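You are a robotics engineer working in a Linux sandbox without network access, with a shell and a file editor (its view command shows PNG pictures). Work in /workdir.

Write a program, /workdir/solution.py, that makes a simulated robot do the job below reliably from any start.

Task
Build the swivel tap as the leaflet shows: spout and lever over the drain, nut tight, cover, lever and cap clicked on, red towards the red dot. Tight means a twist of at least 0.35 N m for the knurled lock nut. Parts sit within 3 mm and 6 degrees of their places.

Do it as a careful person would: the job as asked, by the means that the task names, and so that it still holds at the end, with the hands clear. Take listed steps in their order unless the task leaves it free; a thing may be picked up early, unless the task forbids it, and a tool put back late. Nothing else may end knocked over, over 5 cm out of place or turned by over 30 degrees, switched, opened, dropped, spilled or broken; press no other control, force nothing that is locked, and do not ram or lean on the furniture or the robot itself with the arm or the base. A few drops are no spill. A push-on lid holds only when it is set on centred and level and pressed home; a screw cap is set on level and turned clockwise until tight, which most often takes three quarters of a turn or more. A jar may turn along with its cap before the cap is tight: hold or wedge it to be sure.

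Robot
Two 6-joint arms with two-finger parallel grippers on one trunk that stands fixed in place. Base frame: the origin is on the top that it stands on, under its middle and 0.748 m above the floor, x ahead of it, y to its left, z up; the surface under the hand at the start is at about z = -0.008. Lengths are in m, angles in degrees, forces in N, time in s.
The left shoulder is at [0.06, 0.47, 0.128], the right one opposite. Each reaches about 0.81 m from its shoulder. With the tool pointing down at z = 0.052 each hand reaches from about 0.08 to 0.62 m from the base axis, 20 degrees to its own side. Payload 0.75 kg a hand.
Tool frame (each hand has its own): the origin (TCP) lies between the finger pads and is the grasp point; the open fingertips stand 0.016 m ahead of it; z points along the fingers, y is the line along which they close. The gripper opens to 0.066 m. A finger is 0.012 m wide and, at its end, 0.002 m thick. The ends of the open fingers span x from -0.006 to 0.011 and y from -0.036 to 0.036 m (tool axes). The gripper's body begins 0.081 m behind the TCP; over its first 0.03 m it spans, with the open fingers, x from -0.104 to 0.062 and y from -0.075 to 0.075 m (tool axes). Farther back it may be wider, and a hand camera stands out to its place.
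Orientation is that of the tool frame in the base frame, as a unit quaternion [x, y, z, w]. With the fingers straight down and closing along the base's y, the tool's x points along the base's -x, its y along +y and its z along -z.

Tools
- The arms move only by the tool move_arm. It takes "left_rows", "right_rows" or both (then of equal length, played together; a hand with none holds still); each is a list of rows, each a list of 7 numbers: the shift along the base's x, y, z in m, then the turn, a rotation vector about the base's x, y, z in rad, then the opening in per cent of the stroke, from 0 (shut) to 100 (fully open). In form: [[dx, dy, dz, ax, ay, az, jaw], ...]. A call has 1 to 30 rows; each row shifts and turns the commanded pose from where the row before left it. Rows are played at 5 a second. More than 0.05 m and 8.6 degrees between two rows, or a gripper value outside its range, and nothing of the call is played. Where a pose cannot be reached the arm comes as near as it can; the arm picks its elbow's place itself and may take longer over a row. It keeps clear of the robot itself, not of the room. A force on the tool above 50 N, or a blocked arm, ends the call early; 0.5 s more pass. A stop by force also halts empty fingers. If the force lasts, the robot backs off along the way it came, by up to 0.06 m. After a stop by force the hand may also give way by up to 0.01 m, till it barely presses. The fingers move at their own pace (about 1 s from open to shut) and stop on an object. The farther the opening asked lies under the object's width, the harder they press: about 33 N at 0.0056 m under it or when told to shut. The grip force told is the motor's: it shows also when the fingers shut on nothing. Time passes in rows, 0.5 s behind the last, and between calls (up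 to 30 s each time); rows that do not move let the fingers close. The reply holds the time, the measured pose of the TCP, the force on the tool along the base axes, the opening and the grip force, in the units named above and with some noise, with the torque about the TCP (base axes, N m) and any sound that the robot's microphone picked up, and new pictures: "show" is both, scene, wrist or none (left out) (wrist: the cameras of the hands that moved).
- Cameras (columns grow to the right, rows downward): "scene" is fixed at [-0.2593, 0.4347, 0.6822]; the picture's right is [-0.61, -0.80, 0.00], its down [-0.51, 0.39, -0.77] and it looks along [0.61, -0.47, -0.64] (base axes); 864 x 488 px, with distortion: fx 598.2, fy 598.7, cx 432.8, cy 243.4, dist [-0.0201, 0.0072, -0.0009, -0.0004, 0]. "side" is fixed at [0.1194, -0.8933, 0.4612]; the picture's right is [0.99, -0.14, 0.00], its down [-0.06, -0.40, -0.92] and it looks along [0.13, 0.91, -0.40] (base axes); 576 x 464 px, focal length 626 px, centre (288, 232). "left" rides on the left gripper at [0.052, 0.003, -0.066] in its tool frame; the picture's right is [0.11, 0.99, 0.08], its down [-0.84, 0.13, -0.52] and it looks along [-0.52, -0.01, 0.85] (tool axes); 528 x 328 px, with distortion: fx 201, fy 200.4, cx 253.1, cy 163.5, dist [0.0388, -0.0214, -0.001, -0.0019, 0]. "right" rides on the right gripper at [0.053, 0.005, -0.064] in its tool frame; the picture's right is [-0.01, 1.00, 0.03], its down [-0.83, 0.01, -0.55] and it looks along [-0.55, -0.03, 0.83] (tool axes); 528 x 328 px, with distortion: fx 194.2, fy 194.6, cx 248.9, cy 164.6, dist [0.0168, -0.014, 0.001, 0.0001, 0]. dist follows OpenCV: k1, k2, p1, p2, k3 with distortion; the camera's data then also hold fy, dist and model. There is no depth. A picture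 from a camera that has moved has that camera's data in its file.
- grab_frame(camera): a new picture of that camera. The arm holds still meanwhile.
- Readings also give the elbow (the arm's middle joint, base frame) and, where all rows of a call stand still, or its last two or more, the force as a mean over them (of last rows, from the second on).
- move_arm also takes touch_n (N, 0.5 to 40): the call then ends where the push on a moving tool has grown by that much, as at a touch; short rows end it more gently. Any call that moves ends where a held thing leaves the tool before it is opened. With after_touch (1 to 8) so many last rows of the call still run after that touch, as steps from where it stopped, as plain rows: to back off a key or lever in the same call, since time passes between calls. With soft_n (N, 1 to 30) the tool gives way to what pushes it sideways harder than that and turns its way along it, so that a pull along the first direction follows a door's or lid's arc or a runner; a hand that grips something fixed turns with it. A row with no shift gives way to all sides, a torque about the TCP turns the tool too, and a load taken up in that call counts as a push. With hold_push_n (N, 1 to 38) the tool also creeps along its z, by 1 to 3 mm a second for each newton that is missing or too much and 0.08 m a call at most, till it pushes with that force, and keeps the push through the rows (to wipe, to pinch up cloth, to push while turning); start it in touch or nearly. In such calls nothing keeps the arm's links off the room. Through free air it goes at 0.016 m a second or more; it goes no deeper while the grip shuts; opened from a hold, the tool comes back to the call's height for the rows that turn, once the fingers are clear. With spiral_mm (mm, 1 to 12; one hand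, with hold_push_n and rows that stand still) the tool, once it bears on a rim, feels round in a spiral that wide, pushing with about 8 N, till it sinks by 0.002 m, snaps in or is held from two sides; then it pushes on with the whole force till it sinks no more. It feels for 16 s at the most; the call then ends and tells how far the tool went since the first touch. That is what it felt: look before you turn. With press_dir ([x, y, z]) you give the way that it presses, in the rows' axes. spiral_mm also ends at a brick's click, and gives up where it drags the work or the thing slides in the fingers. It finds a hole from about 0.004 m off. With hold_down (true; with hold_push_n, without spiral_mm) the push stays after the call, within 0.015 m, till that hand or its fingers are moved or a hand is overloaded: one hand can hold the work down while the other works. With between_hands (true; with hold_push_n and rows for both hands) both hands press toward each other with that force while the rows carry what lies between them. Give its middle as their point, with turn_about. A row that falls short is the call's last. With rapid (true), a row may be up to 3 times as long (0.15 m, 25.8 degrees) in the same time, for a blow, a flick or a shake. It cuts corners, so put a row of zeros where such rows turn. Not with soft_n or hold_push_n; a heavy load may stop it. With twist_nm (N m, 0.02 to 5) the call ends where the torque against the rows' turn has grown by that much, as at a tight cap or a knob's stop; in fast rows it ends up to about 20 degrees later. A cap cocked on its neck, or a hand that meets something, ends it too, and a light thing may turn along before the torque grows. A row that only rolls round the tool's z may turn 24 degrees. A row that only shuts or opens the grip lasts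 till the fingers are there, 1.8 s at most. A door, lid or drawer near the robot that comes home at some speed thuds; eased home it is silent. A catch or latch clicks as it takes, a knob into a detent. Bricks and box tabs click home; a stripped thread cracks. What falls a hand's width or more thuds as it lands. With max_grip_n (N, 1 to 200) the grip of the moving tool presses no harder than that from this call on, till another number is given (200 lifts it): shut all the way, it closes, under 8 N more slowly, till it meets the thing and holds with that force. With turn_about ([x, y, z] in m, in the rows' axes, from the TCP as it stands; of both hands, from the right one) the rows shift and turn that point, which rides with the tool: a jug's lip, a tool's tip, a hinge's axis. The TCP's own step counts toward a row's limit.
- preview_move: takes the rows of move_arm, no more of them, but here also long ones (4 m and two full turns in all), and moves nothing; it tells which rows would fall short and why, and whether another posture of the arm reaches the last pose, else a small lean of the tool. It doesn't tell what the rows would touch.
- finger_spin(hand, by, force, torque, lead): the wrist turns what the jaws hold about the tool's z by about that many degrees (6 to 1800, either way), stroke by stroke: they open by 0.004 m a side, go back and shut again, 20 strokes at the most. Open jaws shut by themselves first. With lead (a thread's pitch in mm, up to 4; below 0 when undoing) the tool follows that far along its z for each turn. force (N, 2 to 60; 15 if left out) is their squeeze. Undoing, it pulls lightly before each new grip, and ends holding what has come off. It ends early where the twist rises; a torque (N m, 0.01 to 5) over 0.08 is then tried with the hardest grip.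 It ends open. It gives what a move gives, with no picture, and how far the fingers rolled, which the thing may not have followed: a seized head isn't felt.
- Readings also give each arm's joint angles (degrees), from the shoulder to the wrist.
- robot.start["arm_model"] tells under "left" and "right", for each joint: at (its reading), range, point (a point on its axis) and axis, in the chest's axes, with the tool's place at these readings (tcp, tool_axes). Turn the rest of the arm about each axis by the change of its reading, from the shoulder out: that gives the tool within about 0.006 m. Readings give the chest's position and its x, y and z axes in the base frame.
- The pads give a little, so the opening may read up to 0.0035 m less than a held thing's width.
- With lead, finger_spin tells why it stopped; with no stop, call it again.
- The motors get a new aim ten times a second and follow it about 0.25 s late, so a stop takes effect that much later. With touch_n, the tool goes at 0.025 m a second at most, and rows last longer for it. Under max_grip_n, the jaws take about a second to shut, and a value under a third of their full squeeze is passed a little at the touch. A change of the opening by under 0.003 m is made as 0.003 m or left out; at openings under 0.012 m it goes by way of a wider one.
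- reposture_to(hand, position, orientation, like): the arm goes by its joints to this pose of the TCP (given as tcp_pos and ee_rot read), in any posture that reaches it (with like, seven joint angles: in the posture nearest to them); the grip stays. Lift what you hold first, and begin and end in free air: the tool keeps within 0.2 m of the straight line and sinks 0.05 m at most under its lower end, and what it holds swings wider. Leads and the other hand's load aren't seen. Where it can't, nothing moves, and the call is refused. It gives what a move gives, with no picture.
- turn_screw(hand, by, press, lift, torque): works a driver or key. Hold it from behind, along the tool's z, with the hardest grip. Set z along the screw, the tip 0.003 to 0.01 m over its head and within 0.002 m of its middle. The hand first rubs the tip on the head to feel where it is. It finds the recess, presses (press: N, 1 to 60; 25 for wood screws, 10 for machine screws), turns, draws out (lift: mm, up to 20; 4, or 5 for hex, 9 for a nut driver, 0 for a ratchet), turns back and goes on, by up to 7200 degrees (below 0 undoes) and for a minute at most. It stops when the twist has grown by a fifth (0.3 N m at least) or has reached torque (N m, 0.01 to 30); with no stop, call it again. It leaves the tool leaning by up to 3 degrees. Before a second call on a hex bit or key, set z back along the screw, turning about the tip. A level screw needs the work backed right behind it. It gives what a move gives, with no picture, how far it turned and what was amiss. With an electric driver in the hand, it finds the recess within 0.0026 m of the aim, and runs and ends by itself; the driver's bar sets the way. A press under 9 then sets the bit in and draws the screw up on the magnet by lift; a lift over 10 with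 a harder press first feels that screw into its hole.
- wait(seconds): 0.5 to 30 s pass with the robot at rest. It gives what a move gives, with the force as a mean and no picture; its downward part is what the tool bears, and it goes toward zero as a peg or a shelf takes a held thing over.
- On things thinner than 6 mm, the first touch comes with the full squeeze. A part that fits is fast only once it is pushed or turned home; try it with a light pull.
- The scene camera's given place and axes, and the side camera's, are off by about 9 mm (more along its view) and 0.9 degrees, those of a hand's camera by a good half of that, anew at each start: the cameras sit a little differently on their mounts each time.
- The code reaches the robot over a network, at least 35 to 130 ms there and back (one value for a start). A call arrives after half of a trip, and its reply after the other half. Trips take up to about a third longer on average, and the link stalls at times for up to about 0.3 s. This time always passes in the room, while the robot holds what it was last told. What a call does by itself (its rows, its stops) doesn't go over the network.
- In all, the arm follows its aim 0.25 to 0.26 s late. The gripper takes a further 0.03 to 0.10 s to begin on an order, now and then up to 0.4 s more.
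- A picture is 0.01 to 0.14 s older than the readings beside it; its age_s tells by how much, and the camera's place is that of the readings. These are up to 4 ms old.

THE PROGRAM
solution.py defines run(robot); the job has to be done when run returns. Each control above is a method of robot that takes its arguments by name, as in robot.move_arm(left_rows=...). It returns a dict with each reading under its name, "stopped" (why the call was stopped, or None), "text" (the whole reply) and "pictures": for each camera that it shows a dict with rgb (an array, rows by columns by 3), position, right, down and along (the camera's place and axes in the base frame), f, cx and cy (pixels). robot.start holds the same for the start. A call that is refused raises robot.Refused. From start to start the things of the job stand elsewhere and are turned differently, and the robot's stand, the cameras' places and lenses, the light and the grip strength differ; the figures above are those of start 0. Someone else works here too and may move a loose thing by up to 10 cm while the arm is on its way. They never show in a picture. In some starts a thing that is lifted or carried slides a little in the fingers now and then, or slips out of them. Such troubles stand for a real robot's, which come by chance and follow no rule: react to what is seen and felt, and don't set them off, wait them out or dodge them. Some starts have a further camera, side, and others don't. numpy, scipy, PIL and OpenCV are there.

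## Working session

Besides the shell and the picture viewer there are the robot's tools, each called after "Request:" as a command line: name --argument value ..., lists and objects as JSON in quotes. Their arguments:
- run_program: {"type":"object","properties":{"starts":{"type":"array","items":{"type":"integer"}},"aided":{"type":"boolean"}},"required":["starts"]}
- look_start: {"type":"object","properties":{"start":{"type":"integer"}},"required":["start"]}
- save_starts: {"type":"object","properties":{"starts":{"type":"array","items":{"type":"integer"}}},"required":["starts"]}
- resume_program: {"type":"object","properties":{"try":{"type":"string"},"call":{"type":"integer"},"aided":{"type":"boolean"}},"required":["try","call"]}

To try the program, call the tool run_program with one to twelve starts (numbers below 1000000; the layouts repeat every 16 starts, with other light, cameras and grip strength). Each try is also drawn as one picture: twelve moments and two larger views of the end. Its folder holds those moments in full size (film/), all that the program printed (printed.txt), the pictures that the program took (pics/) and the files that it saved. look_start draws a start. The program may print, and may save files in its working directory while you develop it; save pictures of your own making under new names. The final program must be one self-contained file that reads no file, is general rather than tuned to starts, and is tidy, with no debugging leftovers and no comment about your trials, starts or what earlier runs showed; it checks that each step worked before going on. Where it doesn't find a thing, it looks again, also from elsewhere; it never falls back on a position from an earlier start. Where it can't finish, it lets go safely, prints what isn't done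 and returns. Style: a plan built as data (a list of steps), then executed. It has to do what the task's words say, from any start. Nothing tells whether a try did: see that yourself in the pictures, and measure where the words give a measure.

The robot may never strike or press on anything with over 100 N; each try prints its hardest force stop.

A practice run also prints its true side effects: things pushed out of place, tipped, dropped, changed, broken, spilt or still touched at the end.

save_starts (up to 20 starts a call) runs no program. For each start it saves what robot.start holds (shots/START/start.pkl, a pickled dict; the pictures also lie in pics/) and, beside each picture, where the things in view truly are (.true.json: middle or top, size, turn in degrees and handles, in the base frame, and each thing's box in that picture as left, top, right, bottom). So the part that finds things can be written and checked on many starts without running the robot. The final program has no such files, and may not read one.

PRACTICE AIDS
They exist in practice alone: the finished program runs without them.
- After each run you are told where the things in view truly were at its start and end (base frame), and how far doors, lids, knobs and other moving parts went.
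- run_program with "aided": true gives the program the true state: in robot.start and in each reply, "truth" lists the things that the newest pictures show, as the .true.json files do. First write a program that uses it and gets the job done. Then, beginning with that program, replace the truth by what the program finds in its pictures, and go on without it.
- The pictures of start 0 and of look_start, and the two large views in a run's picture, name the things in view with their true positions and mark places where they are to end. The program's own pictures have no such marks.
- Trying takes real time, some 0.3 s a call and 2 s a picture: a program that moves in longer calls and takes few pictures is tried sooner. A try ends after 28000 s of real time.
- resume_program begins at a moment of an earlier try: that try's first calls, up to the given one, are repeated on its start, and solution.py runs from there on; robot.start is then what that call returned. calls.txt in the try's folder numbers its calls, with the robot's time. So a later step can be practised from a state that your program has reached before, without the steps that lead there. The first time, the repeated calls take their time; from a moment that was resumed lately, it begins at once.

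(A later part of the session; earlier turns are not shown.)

Request:
run_program --starts '[4,5,6,7,8,9,12,13,15,27,30,26]' --aided true

```text
start 4: the program ran to its end; ended at 174 s after 66 calls; force stops 0; side effects: none; picture: runs/033_start4/film.png
truly, at the start (base frame, m): slide ring middle [0.157, -0.034, 0.001], turned 33.0 degrees; chrome spout middle [0.234, 0.309, 0.016], turned 168.0 degrees; slide ring middle [0.319, 0.325, 0.001], turned 128.0 degrees; tap cartridge middle [0.478, 0.081, 0.025], turned 133.0 degrees; knurled lock nut middle [0.375, -0.282, 0.004], turned -115.0 degrees; dome cover middle [0.322, -0.098, 0.008], turned -18.0 degrees; tap lever middle [0.402, 0.156, 0.01], turned -36.0 degrees; index cap middle [0.139, -0.089, 0.001], turned -19.0 degrees; leaflet middle [0.658, -0.009, 0.138], turned -92.0 degrees
truly, at the end (base frame, m): slide ring middle [0.157, -0.034, 0.001], turned 33.0 degrees; chrome spout middle [0.234, 0.309, 0.016], turned 168.0 degrees; slide ring middle [0.319, 0.325, 0.001], turned 128.0 degrees; tap cartridge middle [0.478, 0.081, 0.025], turned 133.0 degrees; knurled lock nut middle [0.375, -0.282, 0.004], turned -115.0 degrees; dome cover middle [0.322, -0.098, 0.008], turned -18.0 degrees; tap lever middle [0.402, 0.156, 0.01], turned -36.0 degrees; index cap middle [0.139, -0.089, 0.001], turned -19.0 degrees; duct tape middle [0.618, -0.499, 0.023], turned -134.0 degrees; plumbing toolbox lid middle [0.699, 0.439, 0.16], turned to -0.0 degrees (shut 0.0, open 105.0)
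truly, parts that move: plumbing toolbox lid turns from 0 (shut) to 105 (open) degrees: -0 at the start, -0 to -0 on the way, -0 at the end
8 [0.403  0.0418 0.0053] 0.0009335116997321362
[65] init slide ring [-2.2 -1.9 0.0 | 0.0 -0.0 -0.0] 0.71/3089 lean 0.0 true-est [2. 2. 1.] yaw 0 tilt 0
[65] init spout [0.2 -0.4 0.0 | 0.0 -0.0 -0.6] 0.80/2430 lean 0.0 true-est [-0.  0.  1.] yaw 1 tilt 0
[65] init slide ring [-0.0 -1.1 0.0 | -0.0 0.0 -0.0] 0.77/2691 lean 0.0 true-est [0. 1. 1.] yaw 0 tilt 0
[65] init cartridge [-0.7 -2.2 0.0 | 0.0 0.0 0.8] 0.81/3033 lean 0.0 true-est [1. 2. 1.] yaw -1 tilt 0
[65] init lock nut [-1.9 -2.0 0.0 | -0.0 0.0 0.0] 0.88/2333 lean 0.0 true-est [2. 2. 1.] yaw -0 tilt 0
[65] init cover [-0.6 -1.4 0.0 | 0.0 0.0 0.0] 0.73/3236 lean 0.0 true-est [1. 1. 1.] yaw -0 tilt 0
[65] init lever [0.3 -1.3 0.0 | 0.0 -0.0 -0.2] 0.70/3127 lean 0.0 true-est [-0.  1.  1.] yaw 0 tilt 0
[65] init cap [-2.0 -2.1 0.0 | 0.0 -0.0 -8.1] 0.64/1309 lean 0.0 true-est [2. 2. 1.] yaw 8 tilt 0

start 5: the program ran to its end; ended at 179 s after 68 calls; force stops 0; side effects: none; picture: runs/033_start5/film.png
truly, at the start (base frame, m): slide ring middle [0.152, 0.122, -0.005], turned 60.0 degrees; chrome spout middle [0.262, 0.389, 0.011], turned -34.0 degrees; slide ring middle [0.383, 0.17, -0.005], turned 20.0 degrees; tap cartridge middle [0.379, -0.092, 0.02], turned 33.0 degrees; knurled lock nut middle [0.261, -0.361, -0.001], turned 80.0 degrees; dome cover middle [0.225, -0.127, 0.003], turned -137.0 degrees; tap lever middle [0.35, -0.177, 0.005], turned 75.0 degrees; index cap middle [0.517, -0.189, -0.004], turned -154.0 degrees; leaflet middle [0.64, 0.067, 0.12], turned -89.0 degrees
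truly, at the end (base frame, m): slide ring middle [0.152, 0.122, -0.005], turned 60.0 degrees; chrome spout middle [0.262, 0.389, 0.011], turned -34.0 degrees; slide ring middle [0.383, 0.17, -0.005], turned 20.0 degrees; tap cartridge middle [0.379, -0.092, 0.02], turned 33.0 degrees; knurled lock nut middle [0.261, -0.361, -0.001], turned 80.0 degrees; dome cover middle [0.225, -0.127, 0.003], turned -137.0 degrees; tap lever middle [0.35, -0.177, 0.005], turned 75.0 degrees; index cap middle [0.517, -0.189, -0.004], turned -154.0 degrees; plumbing toolbox lid middle [0.622, 0.501, 0.148], turned to -0.0 degrees (shut 0.0, open 105.0); plumbing toolbox middle [0.623, 0.501, 0.049], turned -100.0 degrees
truly, parts that move: plumbing toolbox lid turns from 0 (shut) to 105 (open) degrees: -0 at the start, -0 to -0 on the way, -0 at the end
8 [ 0.367   0.0217 -0.0003] 0.0009425872992057984
[67] init slide ring [-1.4 1.5 0.0 | -0.0 -0.0 -0.0] 0.74/2742 lean 0.0 true-est [ 1. -1.  2.] yaw 0 tilt 0
[67] init spout [-3.1 1.0 0.0 | -0.0 0.0 -0.3] 0.67/1829 lean 0.0 true-est [ 3. -1.  2.] yaw 0 tilt 0
[67] init slide ring [-1.2 3.3 0.0 | -0.0 0.0 -0.0] 0.74/3104 lean 0.0 true-est [ 1. -3.  2.] yaw 0 tilt 0
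[67] init cartridge [1.7 3.4 0.0 | 0.0 -0.0 -0.7] 0.77/4286 lean 0.0 true-est [-2. -3.  2.] yaw 1 tilt 0
[67] init lock nut [3.8 1.9 0.0 | 0.0 0.0 -0.0] 0.80/1615 lean 0.0 true-est [-4. -2.  2.] yaw 0 tilt 0
[67] init cover [1.9 1.9 0.0 | 0.0 -0.0 0.0] 0.65/2640 lean 0.0 true-est [-2. -2.  2.] yaw -0 tilt 0
[67] init lever [2.7 2.0 0.0 | 0.0 -0.0 0.5] 0.67/3582 lean 0.0 true-est [-3. -2.  2.] yaw -1 tilt 0
[67] init cap [2.9 4.5 0.0 | 0.0 0.0 0.4] 0.77/1510 lean 0.0 true-est [-3. -5.  2.] yaw -0 tilt 0

start 6: the program ran to its end; ended at 173 s after 66 calls; force stops 0; side effects: none; picture: runs/033_start6/film.png
truly, at the start (base frame, m): slide ring middle [0.241, 0.352, -0.004], turned 91.0 degrees; chrome spout middle [0.396, 0.451, 0.012], turned 89.0 degrees; slide ring middle [0.43, 0.321, -0.004], turned -74.0 degrees; tap cartridge middle [0.162, -0.094, 0.023], turned 114.0 degrees; knurled lock nut middle [0.229, -0.284, 0.0], turned 61.0 degrees; dome cover middle [0.439, -0.255, 0.005], turned -103.0 degrees; tap lever middle [0.32, 0.238, 0.006], turned -31.0 degrees; index cap middle [0.333, 0.006, -0.003], turned -8.0 degrees
truly, at the end (base frame, m): slide ring middle [0.241, 0.352, -0.004], turned 91.0 degrees; chrome spout middle [0.396, 0.451, 0.012], turned 89.0 degrees; slide ring middle [0.43, 0.321, -0.004], turned -74.0 degrees; tap cartridge middle [0.162, -0.094, 0.023], turned 114.0 degrees; knurled lock nut middle [0.229, -0.284, 0.0], turned 61.0 degrees; dome cover middle [0.439, -0.255, 0.005], turned -103.0 degrees; tap lever middle [0.32, 0.238, 0.006], turned -31.0 degrees; index cap middle [0.333, 0.006, -0.003], turned -8.0 degrees; plumbing toolbox lid middle [0.608, 0.622, 0.173], turned to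 -0.0 degrees (shut 0.0, open 105.0); plumbing toolbox middle [0.609, 0.622, 0.059], turned -82.0 degrees
truly, parts that move: plumbing toolbox lid turns from 0 (shut) to 105 (open) degrees: -0 at the start, -0 to -0 on the way, -0 at the end
8 [0.3769 0.1292 0.0009] 0.0010125527081870091
[65] init slide ring [1.9 5.2 0.0 | -0.0 0.0 -0.0] 0.69/2747 lean 0.0 true-est [-2. -5.  1.] yaw 0 tilt 0
[65] init spout [2.3 5.7 0.0 | -0.0 0.0 -0.4] 0.65/2554 lean 0.0 true-est [-2. -6.  1.] yaw 0 tilt 0
[65] init slide ring [2.1 4.6 -0.0 | -0.0 0.0 0.0] 0.64/3460 lean 0.0 true-est [-2. -5.  1.] yaw -0 tilt 0
[65] init cartridge [1.3 3.0 0.0 | 0.0 0.0 2.0] 0.63/2972 lean 0.0 true-est [-1. -3.  1.] yaw -2 tilt 0
[65] init lock nut [1.9 3.7 0.0 | 0.0 0.0 -0.0] 0.62/1598 lean 0.0 true-est [-2. -4.  1.] yaw 0 tilt 0
[65] init cover [3.2 3.8 0.0 | 0.0 0.0 -0.0] 0.68/2192 lean 0.0 true-est [-3. -4.  1.] yaw 0 tilt 0
[65] init lever [2.1 4.9 0.0 | 0.0 -0.0 0.7] 0.59/3887 lean 0.0 true-est [-2. -5.  1.] yaw -1 tilt 0
[65] init cap [2.4 3.5 0.0 | 0.0 0.0 -0.4] 0.63/2205 lean 0.0 true-est [-2. -4.  1.] yaw 0 tilt 0

start 7: the program ran to its end; ended at 183 s after 68 calls; force stops 0; side effects: none; picture: runs/033_start7/film.png
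truly, at the start (base frame, m): slide ring middle [0.397, 0.024, -0.004], turned -178.0 degrees; chrome spout middle [0.278, 0.315, 0.012], turned -13.0 degrees; slide ring middle [0.039, 0.285, -0.004], turned -24.0 degrees; tap cartridge middle [0.293, -0.056, 0.021], turned -111.0 degrees; knurled lock nut middle [0.273, -0.177, -0.001], turned -94.0 degrees; dome cover middle [0.352, -0.368, 0.004], turned 136.0 degrees; tap lever middle [0.363, -0.132, 0.006], turned -110.0 degrees; index cap middle [0.098, -0.213, -0.003], turned -48.0 degrees; leaflet middle [0.588, -0.016, 0.119], turned -98.0 degrees; plumbing toolbox lid middle [0.578, 0.479, 0.154], turned to -0.0 degrees (shut 0.0, open 105.0)
truly, at the end (base frame, m): 
truly, parts that move: plumbing toolbox lid turns from 0 (shut) to 105 (open) degrees: -0 at the start, -0 to -0 on the way, -0 at the end
8 [ 0.2977  0.0434 -0.0011] 0.0009780396931553742
[67] init slide ring [3.1 -4.4 -0.0 | -0.0 0.0 0.0] 0.63/3792 lean 0.0 true-est [-3.  4.  3.] yaw -0 tilt 0
[67] init spout [6.7 -2.6 -0.0 | 0.0 0.0 -0.4] 0.71/2515 lean 0.0 true-est [-7.  3.  3.] yaw 0 tilt 0
[67] init slide ring [3.5 1.0 0.0 | 0.0 -0.0 -0.1] 0.64/2059 lean 0.0 true-est [-4. -1.  3.] yaw 0 tilt 0
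[67] init cartridge [1.8 -4.6 -0.0 | -0.0 -0.0 -2.6] 0.66/3181 lean 0.0 true-est [-2.  5.  3.] yaw 3 tilt 0
[67] init lock nut [-0.1 -3.9 0.0 | 0.0 -0.0 0.0] 0.79/2329 lean 0.0 true-est [0. 4. 3.] yaw -0 tilt 0
[67] init cover [-2.8 -4.7 0.0 | 0.0 0.0 -0.0] 0.77/2008 lean 0.0 true-est [3. 5. 3.] yaw 0 tilt 0
[67] init lever [1.0 -4.6 0.0 | -0.0 0.0 -0.8] 0.59/2498 lean 0.0 true-est [-1.  5.  3.] yaw 1 tilt 0
[67] init cap [-1.3 -2.7 0.0 | 0.0 -0.0 2.1] 0.61/945 lean 0.0 true-est [1. 3. 3.] yaw -2 tilt 0

start 8: the program ran to its end; ended at 181 s after 69 calls; force stops 0; side effects: none; picture: runs/033_start8/film.png
truly, at the start (base frame, m): slide ring middle [0.168, 0.203, 0.001], turned 48.0 degrees; chrome spout middle [0.35, 0.187, 0.018], turned 42.0 degrees; slide ring middle [0.236, 0.333, 0.001], turned 125.0 degrees; tap cartridge middle [0.099, -0.147, 0.028], turned -100.0 degrees; knurled lock nut middle [0.375, -0.078, 0.004], turned 160.0 degrees; dome cover middle [0.149, -0.326, 0.009], turned -149.0 degrees; tap lever middle [0.193, -0.163, 0.011], turned -175.0 degrees; index cap middle [0.266, -0.069, 0.002], turned 180.0 degrees; plumbing toolbox lid middle [0.55, 0.468, 0.162], turned to -0.0 degrees (shut 0.0, open 105.0); leaflet middle [0.572, -0.008, 0.127], turned -92.0 degrees; plumbing toolbox middle [0.551, 0.468, 0.058], turned -105.0 degrees
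truly, at the end (base frame, m): slide ring middle [0.168, 0.203, 0.001], turned 48.0 degrees; chrome spout middle [0.35, 0.187, 0.018], turned 42.0 degrees; slide ring middle [0.236, 0.333, 0.001], turned 125.0 degrees; tap cartridge middle [0.099, -0.147, 0.028], turned -100.0 degrees; knurled lock nut middle [0.375, -0.078, 0.004], turned 160.0 degrees; dome cover middle [0.149, -0.326, 0.009], turned -149.0 degrees; tap lever middle [0.193, -0.163, 0.011], turned -175.0 degrees; index cap middle [0.266, -0.069, 0.002], turned 180.0 degrees; plumbing toolbox lid middle [0.55, 0.468, 0.162], turned to -0.0 degrees (shut 0.0, open 105.0); plumbing toolbox middle [0.551, 0.468, 0.058], turned -105.0 degrees; duct tape middle [0.596, -0.429, 0.019], turned -102.0 degrees
truly, parts that move: plumbing toolbox lid turns from 0 (shut) to 105 (open) degrees: -0 at the start, -0 to -0 on the way, -0 at the end
8 [0.2793 0.0316 0.0057] 0.001048268377754682
[68] init slide ring [-1.7 -3.2 0.0 | -0.0 -0.0 -0.0] 0.75/3001 lean 0.0 true-est [2. 3. 2.] yaw 0 tilt 0
[68] init spout [-0.4 -3.7 0.0 | -0.0 0.0 0.1] 0.82/3240 lean 0.0 true-est [0. 4. 2.] yaw -0 tilt 0
[68] init slide ring [-0.9 -2.5 0.0 | -0.0 -0.0 -0.0] 0.80/2667 lean 0.0 true-est [1. 3. 2.] yaw 0 tilt 0
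[68] init cartridge [-3.5 -3.7 0.0 | -0.0 0.0 -2.0] 0.85/2374 lean 0.0 true-est [3. 4. 2.] yaw 2 tilt 0
[68] init lock nut [-2.9 -3.9 0.0 | 0.0 -0.0 -0.0] 0.91/3000 lean 0.0 true-est [3. 4. 2.] yaw 0 tilt 0
[68] init cover [-3.9 -3.7 0.0 | 0.0 -0.0 0.0] 0.78/1331 lean 0.0 true-est [4. 4. 2.] yaw -0 tilt 0
[68] init lever [-2.8 -3.9 0.0 | -0.0 0.0 -1.6] 0.70/2571 lean 0.0 true-est [3. 4. 2.] yaw 2 tilt 0
[68] init cap [-2.5 -3.7 0.0 | -0.0 -0.0 -1.2] 0.71/1826 lean 0.0 true-est [2. 4. 2.] yaw 1 tilt 0

start 9: the program ran to its end; ended at 170 s after 66 calls; force stops 0; side effects: none; picture: runs/033_start9/film.png
truly, at the start (base frame, m): slide ring middle [0.092, 0.206, -0.001], turned -88.0 degrees; chrome spout middle [0.435, 0.197, 0.014], turned 131.0 degrees; slide ring middle [0.306, 0.462, -0.001], turned -20.0 degrees; tap cartridge middle [0.142, -0.206, 0.024], turned 15.0 degrees; knurled lock nut middle [0.352, -0.087, 0.002], turned -102.0 degrees; dome cover middle [0.111, 0.073, 0.007], turned 96.0 degrees; tap lever middle [0.282, -0.087, 0.008], turned -22.0 degrees; index cap middle [0.215, -0.22, -0.001], turned -92.0 degrees; duct tape middle [0.543, -0.482, 0.019], turned -66.0 degrees
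truly, at the end (base frame, m): slide ring middle [0.092, 0.206, -0.001], turned -88.0 degrees; chrome spout middle [0.435, 0.197, 0.014], turned 131.0 degrees; slide ring middle [0.306, 0.462, -0.001], turned -20.0 degrees; tap cartridge middle [0.142, -0.206, 0.024], turned 15.0 degrees; knurled lock nut middle [0.352, -0.087, 0.002], turned -102.0 degrees; dome cover middle [0.111, 0.073, 0.007], turned 96.0 degrees; tap lever middle [0.282, -0.087, 0.008], turned -22.0 degrees; index cap middle [0.215, -0.22, -0.001], turned -92.0 degrees; duct tape middle [0.543, -0.482, 0.019], turned -66.0 degrees
truly, parts that move: plumbing toolbox lid turns from 0 (shut) to 105 (open) degrees: -0 at the start, -0 to -0 on the way, -0 at the end
8 [0.3458 0.0456 0.0017] 0.001000597226773236
[65] init slide ring [-4.9 -0.5 0.0 | -0.0 0.0 -0.0] 0.60/2605 lean 0.0 true-est [5. 0. 3.] yaw 0 tilt 0
[65] init spout [-4.3 1.3 0.0 | 0.0 -0.0 -0.3] 0.61/3532 lean 0.0 true-est [ 4. -1.  3.] yaw 0 tilt 0
[65] init slide ring [-5.7 0.1 0.0 | -0.0 0.0 0.0] 0.65/1990 lean 0.0 true-est [ 6. -0.  3.] yaw -0 tilt 0
[65] init cartridge [-3.0 -1.1 -0.0 | -0.0 0.0 -1.1] 0.66/2153 lean 0.0 true-est [3. 1. 3.] yaw 1 tilt 0
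[65] init lock nut [-2.7 -0.4 -0.0 | 0.0 -0.0 0.0] 0.84/2756 lean 0.0 true-est [3. 0. 3.] yaw -0 tilt 0
[65] init cover [-3.5 -0.9 -0.0 | -0.0 -0.0 0.0] 0.52/2701 lean 0.0 true-est [4. 1. 3.] yaw -0 tilt 0
[65] init lever [-2.7 -0.8 0.0 | 0.0 -0.0 1.9] 0.56/3713 lean 0.0 true-est [3. 1. 3.] yaw -2 tilt 0
[65] init cap [-2.4 -0.9 0.0 | 0.0 -0.0 0.5] 0.62/1139 lean 0.0 true-est [2. 1. 3.] yaw -1 tilt 0

start 12: the program ran to its end; ended at 178 s after 67 calls; force stops 0; side effects: none; picture: runs/033_start12/film.png
truly, at the start (base frame, m): slide ring middle [0.267, 0.108, -0.004], turned 57.0 degrees; chrome spout middle [0.36, -0.169, 0.011], turned 56.0 degrees; slide ring middle [0.294, 0.255, -0.004], turned -155.0 degrees; tap cartridge middle [0.186, -0.303, 0.021], turned 160.0 degrees; knurled lock nut middle [0.069, -0.249, -0.001], turned -77.0 degrees; dome cover middle [0.244, -0.416, 0.004], turned -96.0 degrees; tap lever middle [0.378, 0.169, 0.006], turned 164.0 degrees; index cap middle [0.032, -0.303, -0.003], turned -99.0 degrees; leaflet middle [0.583, -0.048, 0.124], turned -102.0 degrees; plumbing toolbox lid middle [0.728, 0.361, 0.157], turned to -0.0 degrees (shut 0.0, open 105.0)
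truly, at the end (base frame, m): slide ring middle [0.267, 0.108, -0.004], turned 57.0 degrees; chrome spout middle [0.36, -0.169, 0.011], turned 56.0 degrees; slide ring middle [0.294, 0.255, -0.004], turned -155.0 degrees; tap cartridge middle [0.186, -0.303, 0.021], turned 160.0 degrees; knurled lock nut middle [0.069, -0.249, -0.001], turned -77.0 degrees; dome cover middle [0.244, -0.416, 0.004], turned -96.0 degrees; tap lever middle [0.378, 0.169, 0.006], turned 164.0 degrees; index cap middle [0.032, -0.303, -0.003], turned -99.0 degrees; duct tape middle [0.439, -0.624, 0.018], turned -87.0 degrees
truly, parts that move: plumbing toolbox lid turns from 0 (shut) to 105 (open) degrees: -0 at the start, -0 to -0 on the way, -0 at the end
8 [ 0.3308 -0.0317 -0.0002] 0.0009472423220610506
[66] init slide ring [3.6 -2.9 0.0 | -0.0 0.0 -0.0] 0.69/3297 lean 0.0 true-est [-4.  3.  2.] yaw 0 tilt 0
[66] init spout [3.1 -4.4 -0.0 | -0.0 0.0 0.4] 0.73/4007 lean 0.0 true-est [-3.  4.  2.] yaw -0 tilt 0
[66] init slide ring [4.0 -3.6 0.0 | -0.0 -0.0 0.0] 0.70/2834 lean 0.0 true-est [-4.  4.  2.] yaw -0 tilt 0
[66] init cartridge [2.2 -2.9 0.0 | -0.0 0.0 0.2] 0.71/2080 lean 0.0 true-est [-2.  3.  2.] yaw -0 tilt 0
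[66] init lock nut [2.2 -2.9 0.0 | 0.0 -0.0 -0.0] 0.76/1987 lean 0.0 true-est [-2.  3.  2.] yaw 0 tilt 0
[66] init cover [2.3 -4.1 -0.0 | 0.0 -0.0 -0.0] 0.73/2016 lean 0.0 true-est [-2.  4.  2.] yaw 0 tilt 0
[66] init lever [3.7 -2.6 0.0 | 0.0 -0.0 -0.6] 0.64/3066 lean 0.0 true-est [-4.  3.  2.] yaw 1 tilt 0
[66] init cap [1.6 -3.5 0.0 | 0.0 0.0 0.3] 0.69/916 lean 0.0 true-est [-2.  3.  2.] yaw -0 tilt 0

start 13: the program ran to its end; ended at 178 s after 67 calls; force stops 0; side effects: none; picture: runs/033_start13/film.png
truly, at the start (base frame, m): slide ring middle [0.18, 0.024, -0.004], turned 6.0 degrees; chrome spout middle [0.338, 0.231, 0.012], turned 177.0 degrees; slide ring middle [0.17, 0.187, -0.004], turned -39.0 degrees; tap cartridge middle [0.206, -0.499, 0.022], turned -99.0 degrees; knurled lock nut middle [0.441, -0.067, 0.0], turned -15.0 degrees; dome cover middle [0.022, -0.266, 0.004], turned -49.0 degrees; tap lever middle [0.342, -0.256, 0.006], turned -160.0 degrees; index cap middle [0.187, -0.294, -0.003], turned 104.0 degrees; leaflet middle [0.6, -0.111, 0.123], turned -96.0 degrees; plumbing toolbox lid middle [0.576, 0.373, 0.148], turned to -0.0 degrees (shut 0.0, open 105.0); plumbing toolbox middle [0.577, 0.373, 0.05], turned -107.0 degrees
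truly, at the end (base frame, m): slide ring middle [0.18, 0.024, -0.004], turned 6.0 degrees; chrome spout middle [0.338, 0.231, 0.012], turned 177.0 degrees; slide ring middle [0.17, 0.187, -0.004], turned -39.0 degrees; tap cartridge middle [0.206, -0.499, 0.022], turned -99.0 degrees; knurled lock nut middle [0.441, -0.067, 0.0], turned -15.0 degrees; dome cover middle [0.022, -0.266, 0.004], turned -49.0 degrees; tap lever middle [0.342, -0.256, 0.006], turned -160.0 degrees; index cap middle [0.187, -0.294, -0.003], turned 104.0 degrees; plumbing toolbox lid middle [0.576, 0.373, 0.148], turned to -0.0 degrees (shut 0.0, open 105.0); plumbing toolbox middle [0.577, 0.373, 0.05], turned -107.0 degrees; duct tape middle [0.592, -0.598, 0.015], turned 137.0 degrees
truly, parts that move: plumbing toolbox lid turns from 0 (shut) to 105 (open) degrees: -0 at the start, -0 to -0 on the way, -0 at the end
8 [ 0.3265 -0.091   0.0006] 0.0009854988641917598
[66] init slide ring [1.0 1.4 0.0 | -0.0 -0.0 0.0] 0.65/3433 lean 0.0 true-est [-1. -1.  1.] yaw -0 tilt 0
[66] init spout [0.6 2.1 0.0 | -0.0 0.0 0.4] 0.60/2830 lean 0.0 true-est [-1. -2.  1.] yaw -0 tilt 0
[66] init slide ring [0.2 1.4 0.0 | -0.0 -0.0 0.0] 0.66/2340 lean 0.0 true-est [-0. -1.  1.] yaw -0 tilt 0
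[66] init cartridge [5.6 1.0 0.0 | -0.0 -0.0 4.3] 0.74/1613 lean 0.0 true-est [-6. -1.  1.] yaw -4 tilt 0
[66] init lock nut [2.9 2.6 0.0 | 0.0 0.0 -0.0] 0.73/2647 lean 0.0 true-est [-3. -3.  1.] yaw 0 tilt 0
[66] init cover [2.9 -1.6 0.0 | 0.0 -0.0 0.0] 0.58/1576 lean 0.0 true-est [-3.  2.  1.] yaw -0 tilt 0
[66] init lever [4.1 1.6 0.0 | 0.0 -0.0 0.0] 0.59/2853 lean 0.0 true-est [-4. -2.  1.] yaw -0 tilt 0
[66] init cap [3.6 0.3 0.0 | 0.0 -0.0 1.3] 0.64/1064 lean 0.0 true-est [-4. -0.  1.] yaw -1 tilt 0

start 15: the program ran to its end; ended at 180 s after 68 calls; force stops 0; side effects: none; picture: runs/033_start15/film.png
truly, at the start (base frame, m): slide ring middle [0.34, 0.222, -0.004], turned 51.0 degrees; chrome spout middle [0.433, -0.168, 0.013], turned -64.0 degrees; slide ring middle [0.096, 0.203, -0.004], turned -16.0 degrees; tap cartridge middle [0.374, -0.08, 0.024], turned -133.0 degrees; knurled lock nut middle [0.302, -0.302, 0.0], turned 36.0 degrees; dome cover middle [0.235, -0.191, 0.005], turned 170.0 degrees; tap lever middle [0.291, 0.392, 0.007], turned -19.0 degrees; index cap middle [0.031, -0.157, -0.003], turned 87.0 degrees; plumbing toolbox lid middle [0.491, 0.578, 0.162], turned to -0.0 degrees (shut 0.0, open 105.0); leaflet middle [0.567, 0.141, 0.125], turned -80.0 degrees
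truly, at the end (base frame, m): slide ring middle [0.34, 0.222, -0.004], turned 51.0 degrees; chrome spout middle [0.433, -0.168, 0.013], turned -64.0 degrees; slide ring middle [0.096, 0.203, -0.004], turned -16.0 degrees; tap cartridge middle [0.374, -0.08, 0.024], turned -133.0 degrees; knurled lock nut middle [0.302, -0.302, 0.0], turned 36.0 degrees; dome cover middle [0.235, -0.191, 0.005], turned 170.0 degrees; tap lever middle [0.291, 0.392, 0.007], turned -19.0 degrees; index cap middle [0.031, -0.157, -0.003], turned 87.0 degrees; plumbing toolbox lid middle [0.491, 0.578, 0.162], turned to -0.0 degrees (shut 0.0, open 105.0); plumbing toolbox middle [0.492, 0.578, 0.055], turned -79.0 degrees
truly, parts that move: plumbing toolbox lid turns from 0 (shut) to 105 (open) degrees: -0 at the start, -0 to -0 on the way, -0 at the end
8 [0.2903 0.0676 0.0014] 0.0010552866279000585
[67] init slide ring [-0.6 0.6 0.0 | 0.0 0.0 -0.0] 0.79/3381 lean 0.0 true-est [ 1. -1.  1.] yaw 0 tilt 0
[67] init spout [-1.5 -0.1 0.0 | -0.0 0.0 0.7] 0.73/2055 lean 0.0 true-est [1. 0. 1.] yaw -1 tilt 0
[67] init slide ring [-1.6 0.1 0.0 | -0.0 -0.0 -0.0] 0.77/3066 lean 0.0 true-est [ 2. -0.  1.] yaw 0 tilt 0
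[67] init cartridge [-0.9 -0.9 0.0 | -0.0 -0.0 -1.4] 0.73/2846 lean 0.0 true-est [1. 1. 1.] yaw 1 tilt 0
[67] init lock nut [-1.5 -0.6 0.0 | 0.0 0.0 -0.0] 0.80/2042 lean 0.0 true-est [2. 1. 1.] yaw 0 tilt 0
[67] init cover [-1.9 -0.2 0.0 | 0.0 0.0 -0.0] 0.77/2365 lean 0.0 true-est [2. 0. 1.] yaw 0 tilt 0
[67] init lever [-0.3 0.5 0.0 | 0.0 -0.0 -0.6] 0.68/2382 lean 0.0 true-est [ 0. -0.  1.] yaw 1 tilt 0
[67] init cap [-2.7 -0.8 0.0 | 0.0 0.0 -0.3] 0.62/973 lean 0.0 true-est [3. 1. 1.] yaw 0 tilt 0

start 27: the program ran to its end; ended at 176 s after 65 calls; force stops 0; side effects: none; picture: runs/033_start27/film.png
truly, at the start (base frame, m): slide ring middle [0.106, 0.237, 0.002], turned 85.0 degrees; chrome spout middle [0.268, 0.306, 0.018], turned -50.0 degrees; slide ring middle [0.222, 0.413, 0.002], turned 78.0 degrees; tap cartridge middle [0.058, 0.135, 0.028], turned 100.0 degrees; knurled lock nut middle [0.162, -0.266, 0.006], turned -105.0 degrees; dome cover middle [0.255, -0.064, 0.011], turned -164.0 degrees; tap lever middle [0.345, -0.216, 0.012], turned 174.0 degrees; index cap middle [0.164, -0.159, 0.003], turned -108.0 degrees; leaflet middle [0.578, 0.094, 0.14], turned -76.0 degrees
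truly, at the end (base frame, m): slide ring middle [0.106, 0.237, 0.002], turned 85.0 degrees; chrome spout middle [0.268, 0.306, 0.018], turned -50.0 degrees; slide ring middle [0.222, 0.413, 0.002], turned 78.0 degrees; tap cartridge middle [0.058, 0.135, 0.028], turned 100.0 degrees; knurled lock nut middle [0.162, -0.266, 0.006], turned -105.0 degrees; dome cover middle [0.255, -0.064, 0.011], turned -164.0 degrees; tap lever middle [0.345, -0.216, 0.012], turned 174.0 degrees; index cap middle [0.164, -0.159, 0.003], turned -108.0 degrees; plumbing toolbox lid middle [0.516, 0.58, 0.17], turned to -0.0 degrees (shut 0.0, open 105.0); plumbing toolbox middle [0.517, 0.58, 0.062], turned -77.0 degrees
truly, parts that move: plumbing toolbox lid turns from 0 (shut) to 105 (open) degrees: -0 at the start, -0 to -0 on the way, -0 at the end
8 [0.3113 0.1125 0.0065] 0.0010070491849180697
[64] init slide ring [3.1 0.5 0.0 | -0.0 -0.0 0.0] 0.76/2565 lean 0.0 true-est [-3. -0.  2.] yaw -0 tilt 0
[64] init spout [2.5 1.1 0.0 | -0.0 0.0 1.4] 0.69/2694 lean 0.0 true-est [-3. -1.  2.] yaw -1 tilt 0
[64] init slide ring [2.1 1.2 0.0 | -0.0 0.0 -0.0] 0.73/2007 lean 0.0 true-est [-2. -1.  2.] yaw 0 tilt 0
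[64] init cartridge [3.6 -0.7 0.0 | -0.0 0.0 1.3] 0.73/2037 lean 0.0 true-est [-4.  1.  2.] yaw -1 tilt 0
[64] init lock nut [6.4 -0.8 0.0 | 0.0 -0.0 -0.0] 0.77/1363 lean 0.0 true-est [-6.  1.  2.] yaw 0 tilt 0
[64] init cover [5.7 0.4 0.0 | 0.0 0.0 0.0] 0.71/2766 lean 0.0 true-est [-6. -0.  2.] yaw -0 tilt 0
[64] init lever [7.2 1.2 0.0 | -0.0 -0.0 0.5] 0.62/2484 lean 0.0 true-est [-7. -1.  2.] yaw -0 tilt 0
[64] init cap [5.7 0.4 0.0 | 0.0 -0.0 0.6] 0.59/911 lean 0.0 true-est [-6. -0.  2.] yaw -1 tilt 0

start 30: the program ran to its end; ended at 179 s after 68 calls; force stops 0; side effects: none; picture: runs/033_start30/film.png
truly, at the start (base frame, m): slide ring middle [0.271, 0.302, 0.001], turned 94.0 degrees; chrome spout middle [0.218, 0.174, 0.017], turned 82.0 degrees; slide ring middle [0.136, 0.056, 0.001], turned -43.0 degrees; tap cartridge middle [0.261, -0.322, 0.027], turned 85.0 degrees; knurled lock nut middle [0.209, -0.283, 0.004], turned 178.0 degrees; dome cover middle [0.194, -0.17, 0.009], turned 54.0 degrees; tap lever middle [0.347, -0.206, 0.011], turned -50.0 degrees; index cap middle [0.286, -0.355, 0.001], turned 126.0 degrees; leaflet middle [0.572, -0.017, 0.137], turned -87.0 degrees; plumbing toolbox lid middle [0.519, 0.441, 0.167], turned to -0.0 degrees (shut 0.0, open 105.0)
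truly, at the end (base frame, m): slide ring middle [0.271, 0.302, 0.001], turned 94.0 degrees; chrome spout middle [0.218, 0.174, 0.017], turned 82.0 degrees; slide ring middle [0.136, 0.056, 0.001], turned -43.0 degrees; tap cartridge middle [0.261, -0.322, 0.027], turned 85.0 degrees; knurled lock nut middle [0.209, -0.283, 0.004], turned 178.0 degrees; dome cover middle [0.194, -0.17, 0.009], turned 54.0 degrees; tap lever middle [0.347, -0.206, 0.011], turned -50.0 degrees; index cap middle [0.286, -0.355, 0.001], turned 126.0 degrees; plumbing toolbox lid middle [0.519, 0.441, 0.167], turned to -0.0 degrees (shut 0.0, open 105.0); plumbing toolbox middle [0.52, 0.441, 0.059], turned -92.0 degrees
truly, parts that move: plumbing toolbox lid turns from 0 (shut) to 105 (open) degrees: -0 at the start, -0 to -0 on the way, -0 at the end
8 [ 0.3125 -0.0461  0.006 ] 0.0010248294191367358
[67] init slide ring [-6.2 1.3 0.0 | 0.0 0.0 0.0] 0.56/2913 lean 0.0 true-est [ 6. -1.  1.] yaw -0 tilt 0
[67] init spout [-5.2 0.6 0.0 | -0.0 -0.0 0.5] 0.58/2182 lean 0.0 true-est [ 5. -1.  1.] yaw -1 tilt 0
[67] init slide ring [-4.6 0.6 0.0 | -0.0 0.0 -0.0] 0.57/2959 lean 0.0 true-est [ 5. -1.  1.] yaw 0 tilt 0
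[67] init cartridge [-3.1 0.9 0.0 | -0.0 -0.0 2.3] 0.72/2627 lean 0.0 true-est [ 3. -1.  1.] yaw -2 tilt 0
[67] init lock nut [-3.3 1.2 0.0 | 0.0 -0.0 0.0] 0.80/1918 lean 0.0 true-est [ 3. -1.  1.] yaw -0 tilt 0
[67] init cover [-3.7 0.4 -0.0 | 0.0 0.0 -0.0] 0.64/2774 lean 0.0 true-est [ 4. -0.  1.] yaw 0 tilt 0
[67] init lever [-3.2 2.3 0.0 | -0.0 0.0 0.7] 0.62/3209 lean 0.0 true-est [ 3. -2.  1.] yaw -1 tilt 0
[67] init cap [-2.3 0.5 0.0 | 0.0 -0.0 -3.0] 0.62/892 lean 0.0 true-est [ 2. -1.  1.] yaw 3 tilt 0

start 26: the program ran to its end; ended at 177 s after 67 calls; force stops 0; side effects: none; picture: runs/033_start26/film.png
truly, at the start (base frame, m): slide ring middle [0.186, 0.22, -0.005], turned 97.0 degrees; chrome spout middle [0.416, 0.19, 0.01], turned -88.0 degrees; slide ring middle [0.348, 0.388, -0.005], turned -43.0 degrees; tap cartridge middle [0.106, -0.229, 0.02], turned 123.0 degrees; knurled lock nut middle [0.298, -0.164, -0.001], turned 41.0 degrees; dome cover middle [0.289, -0.239, 0.003], turned 167.0 degrees; tap lever middle [0.388, -0.297, 0.005], turned 77.0 degrees; index cap middle [0.2, -0.189, -0.004], turned -71.0 degrees; leaflet middle [0.594, -0.092, 0.126], turned -100.0 degrees
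truly, at the end (base frame, m): 
truly, parts that move: plumbing toolbox lid turns from 0 (shut) to 105 (open) degrees: -0 at the start, -0 to -0 on the way, -0 at the end
8 [0.329  0.0367 0.0007] 0.0009335081282596038
[66] init slide ring [-2.1 3.4 0.0 | -0.0 -0.0 0.0] 0.71/2777 lean 0.0 true-est [ 2. -3.  1.] yaw -0 tilt 0
[66] init spout [-1.0 3.6 -0.0 | -0.0 0.0 0.5] 0.68/3058 lean 0.0 true-est [ 1. -4.  1.] yaw -0 tilt 0
[66] init slide ring [-1.7 4.0 0.0 | -0.0 -0.0 0.0] 0.68/2455 lean 0.0 true-est [ 2. -4.  1.] yaw -0 tilt 0
[66] init cartridge [-0.2 2.2 0.0 | -0.0 0.0 0.8] 0.74/2238 lean 0.0 true-est [ 0. -2.  1.] yaw -1 tilt 0
[66] init lock nut [0.2 2.9 -0.0 | -0.0 -0.0 0.0] 0.79/2932 lean 0.0 true-est [-0. -3.  1.] yaw -0 tilt 0
[66] init cover [1.5 2.7 -0.0 | 0.0 0.0 0.0] 0.80/2544 lean 0.0 true-est [-1. -3.  1.] yaw -0 tilt 0
[66] init lever [2.5 2.4 0.0 | -0.0 -0.0 1.6] 0.70/2645 lean 0.0 true-est [-2. -2.  1.] yaw -2 tilt 0
[66] init cap [0.9 2.1 0.0 | 0.0 -0.0 1.7] 0.69/1329 lean 0.0 true-est [-1. -2.  1.] yaw -2 tilt 0
```

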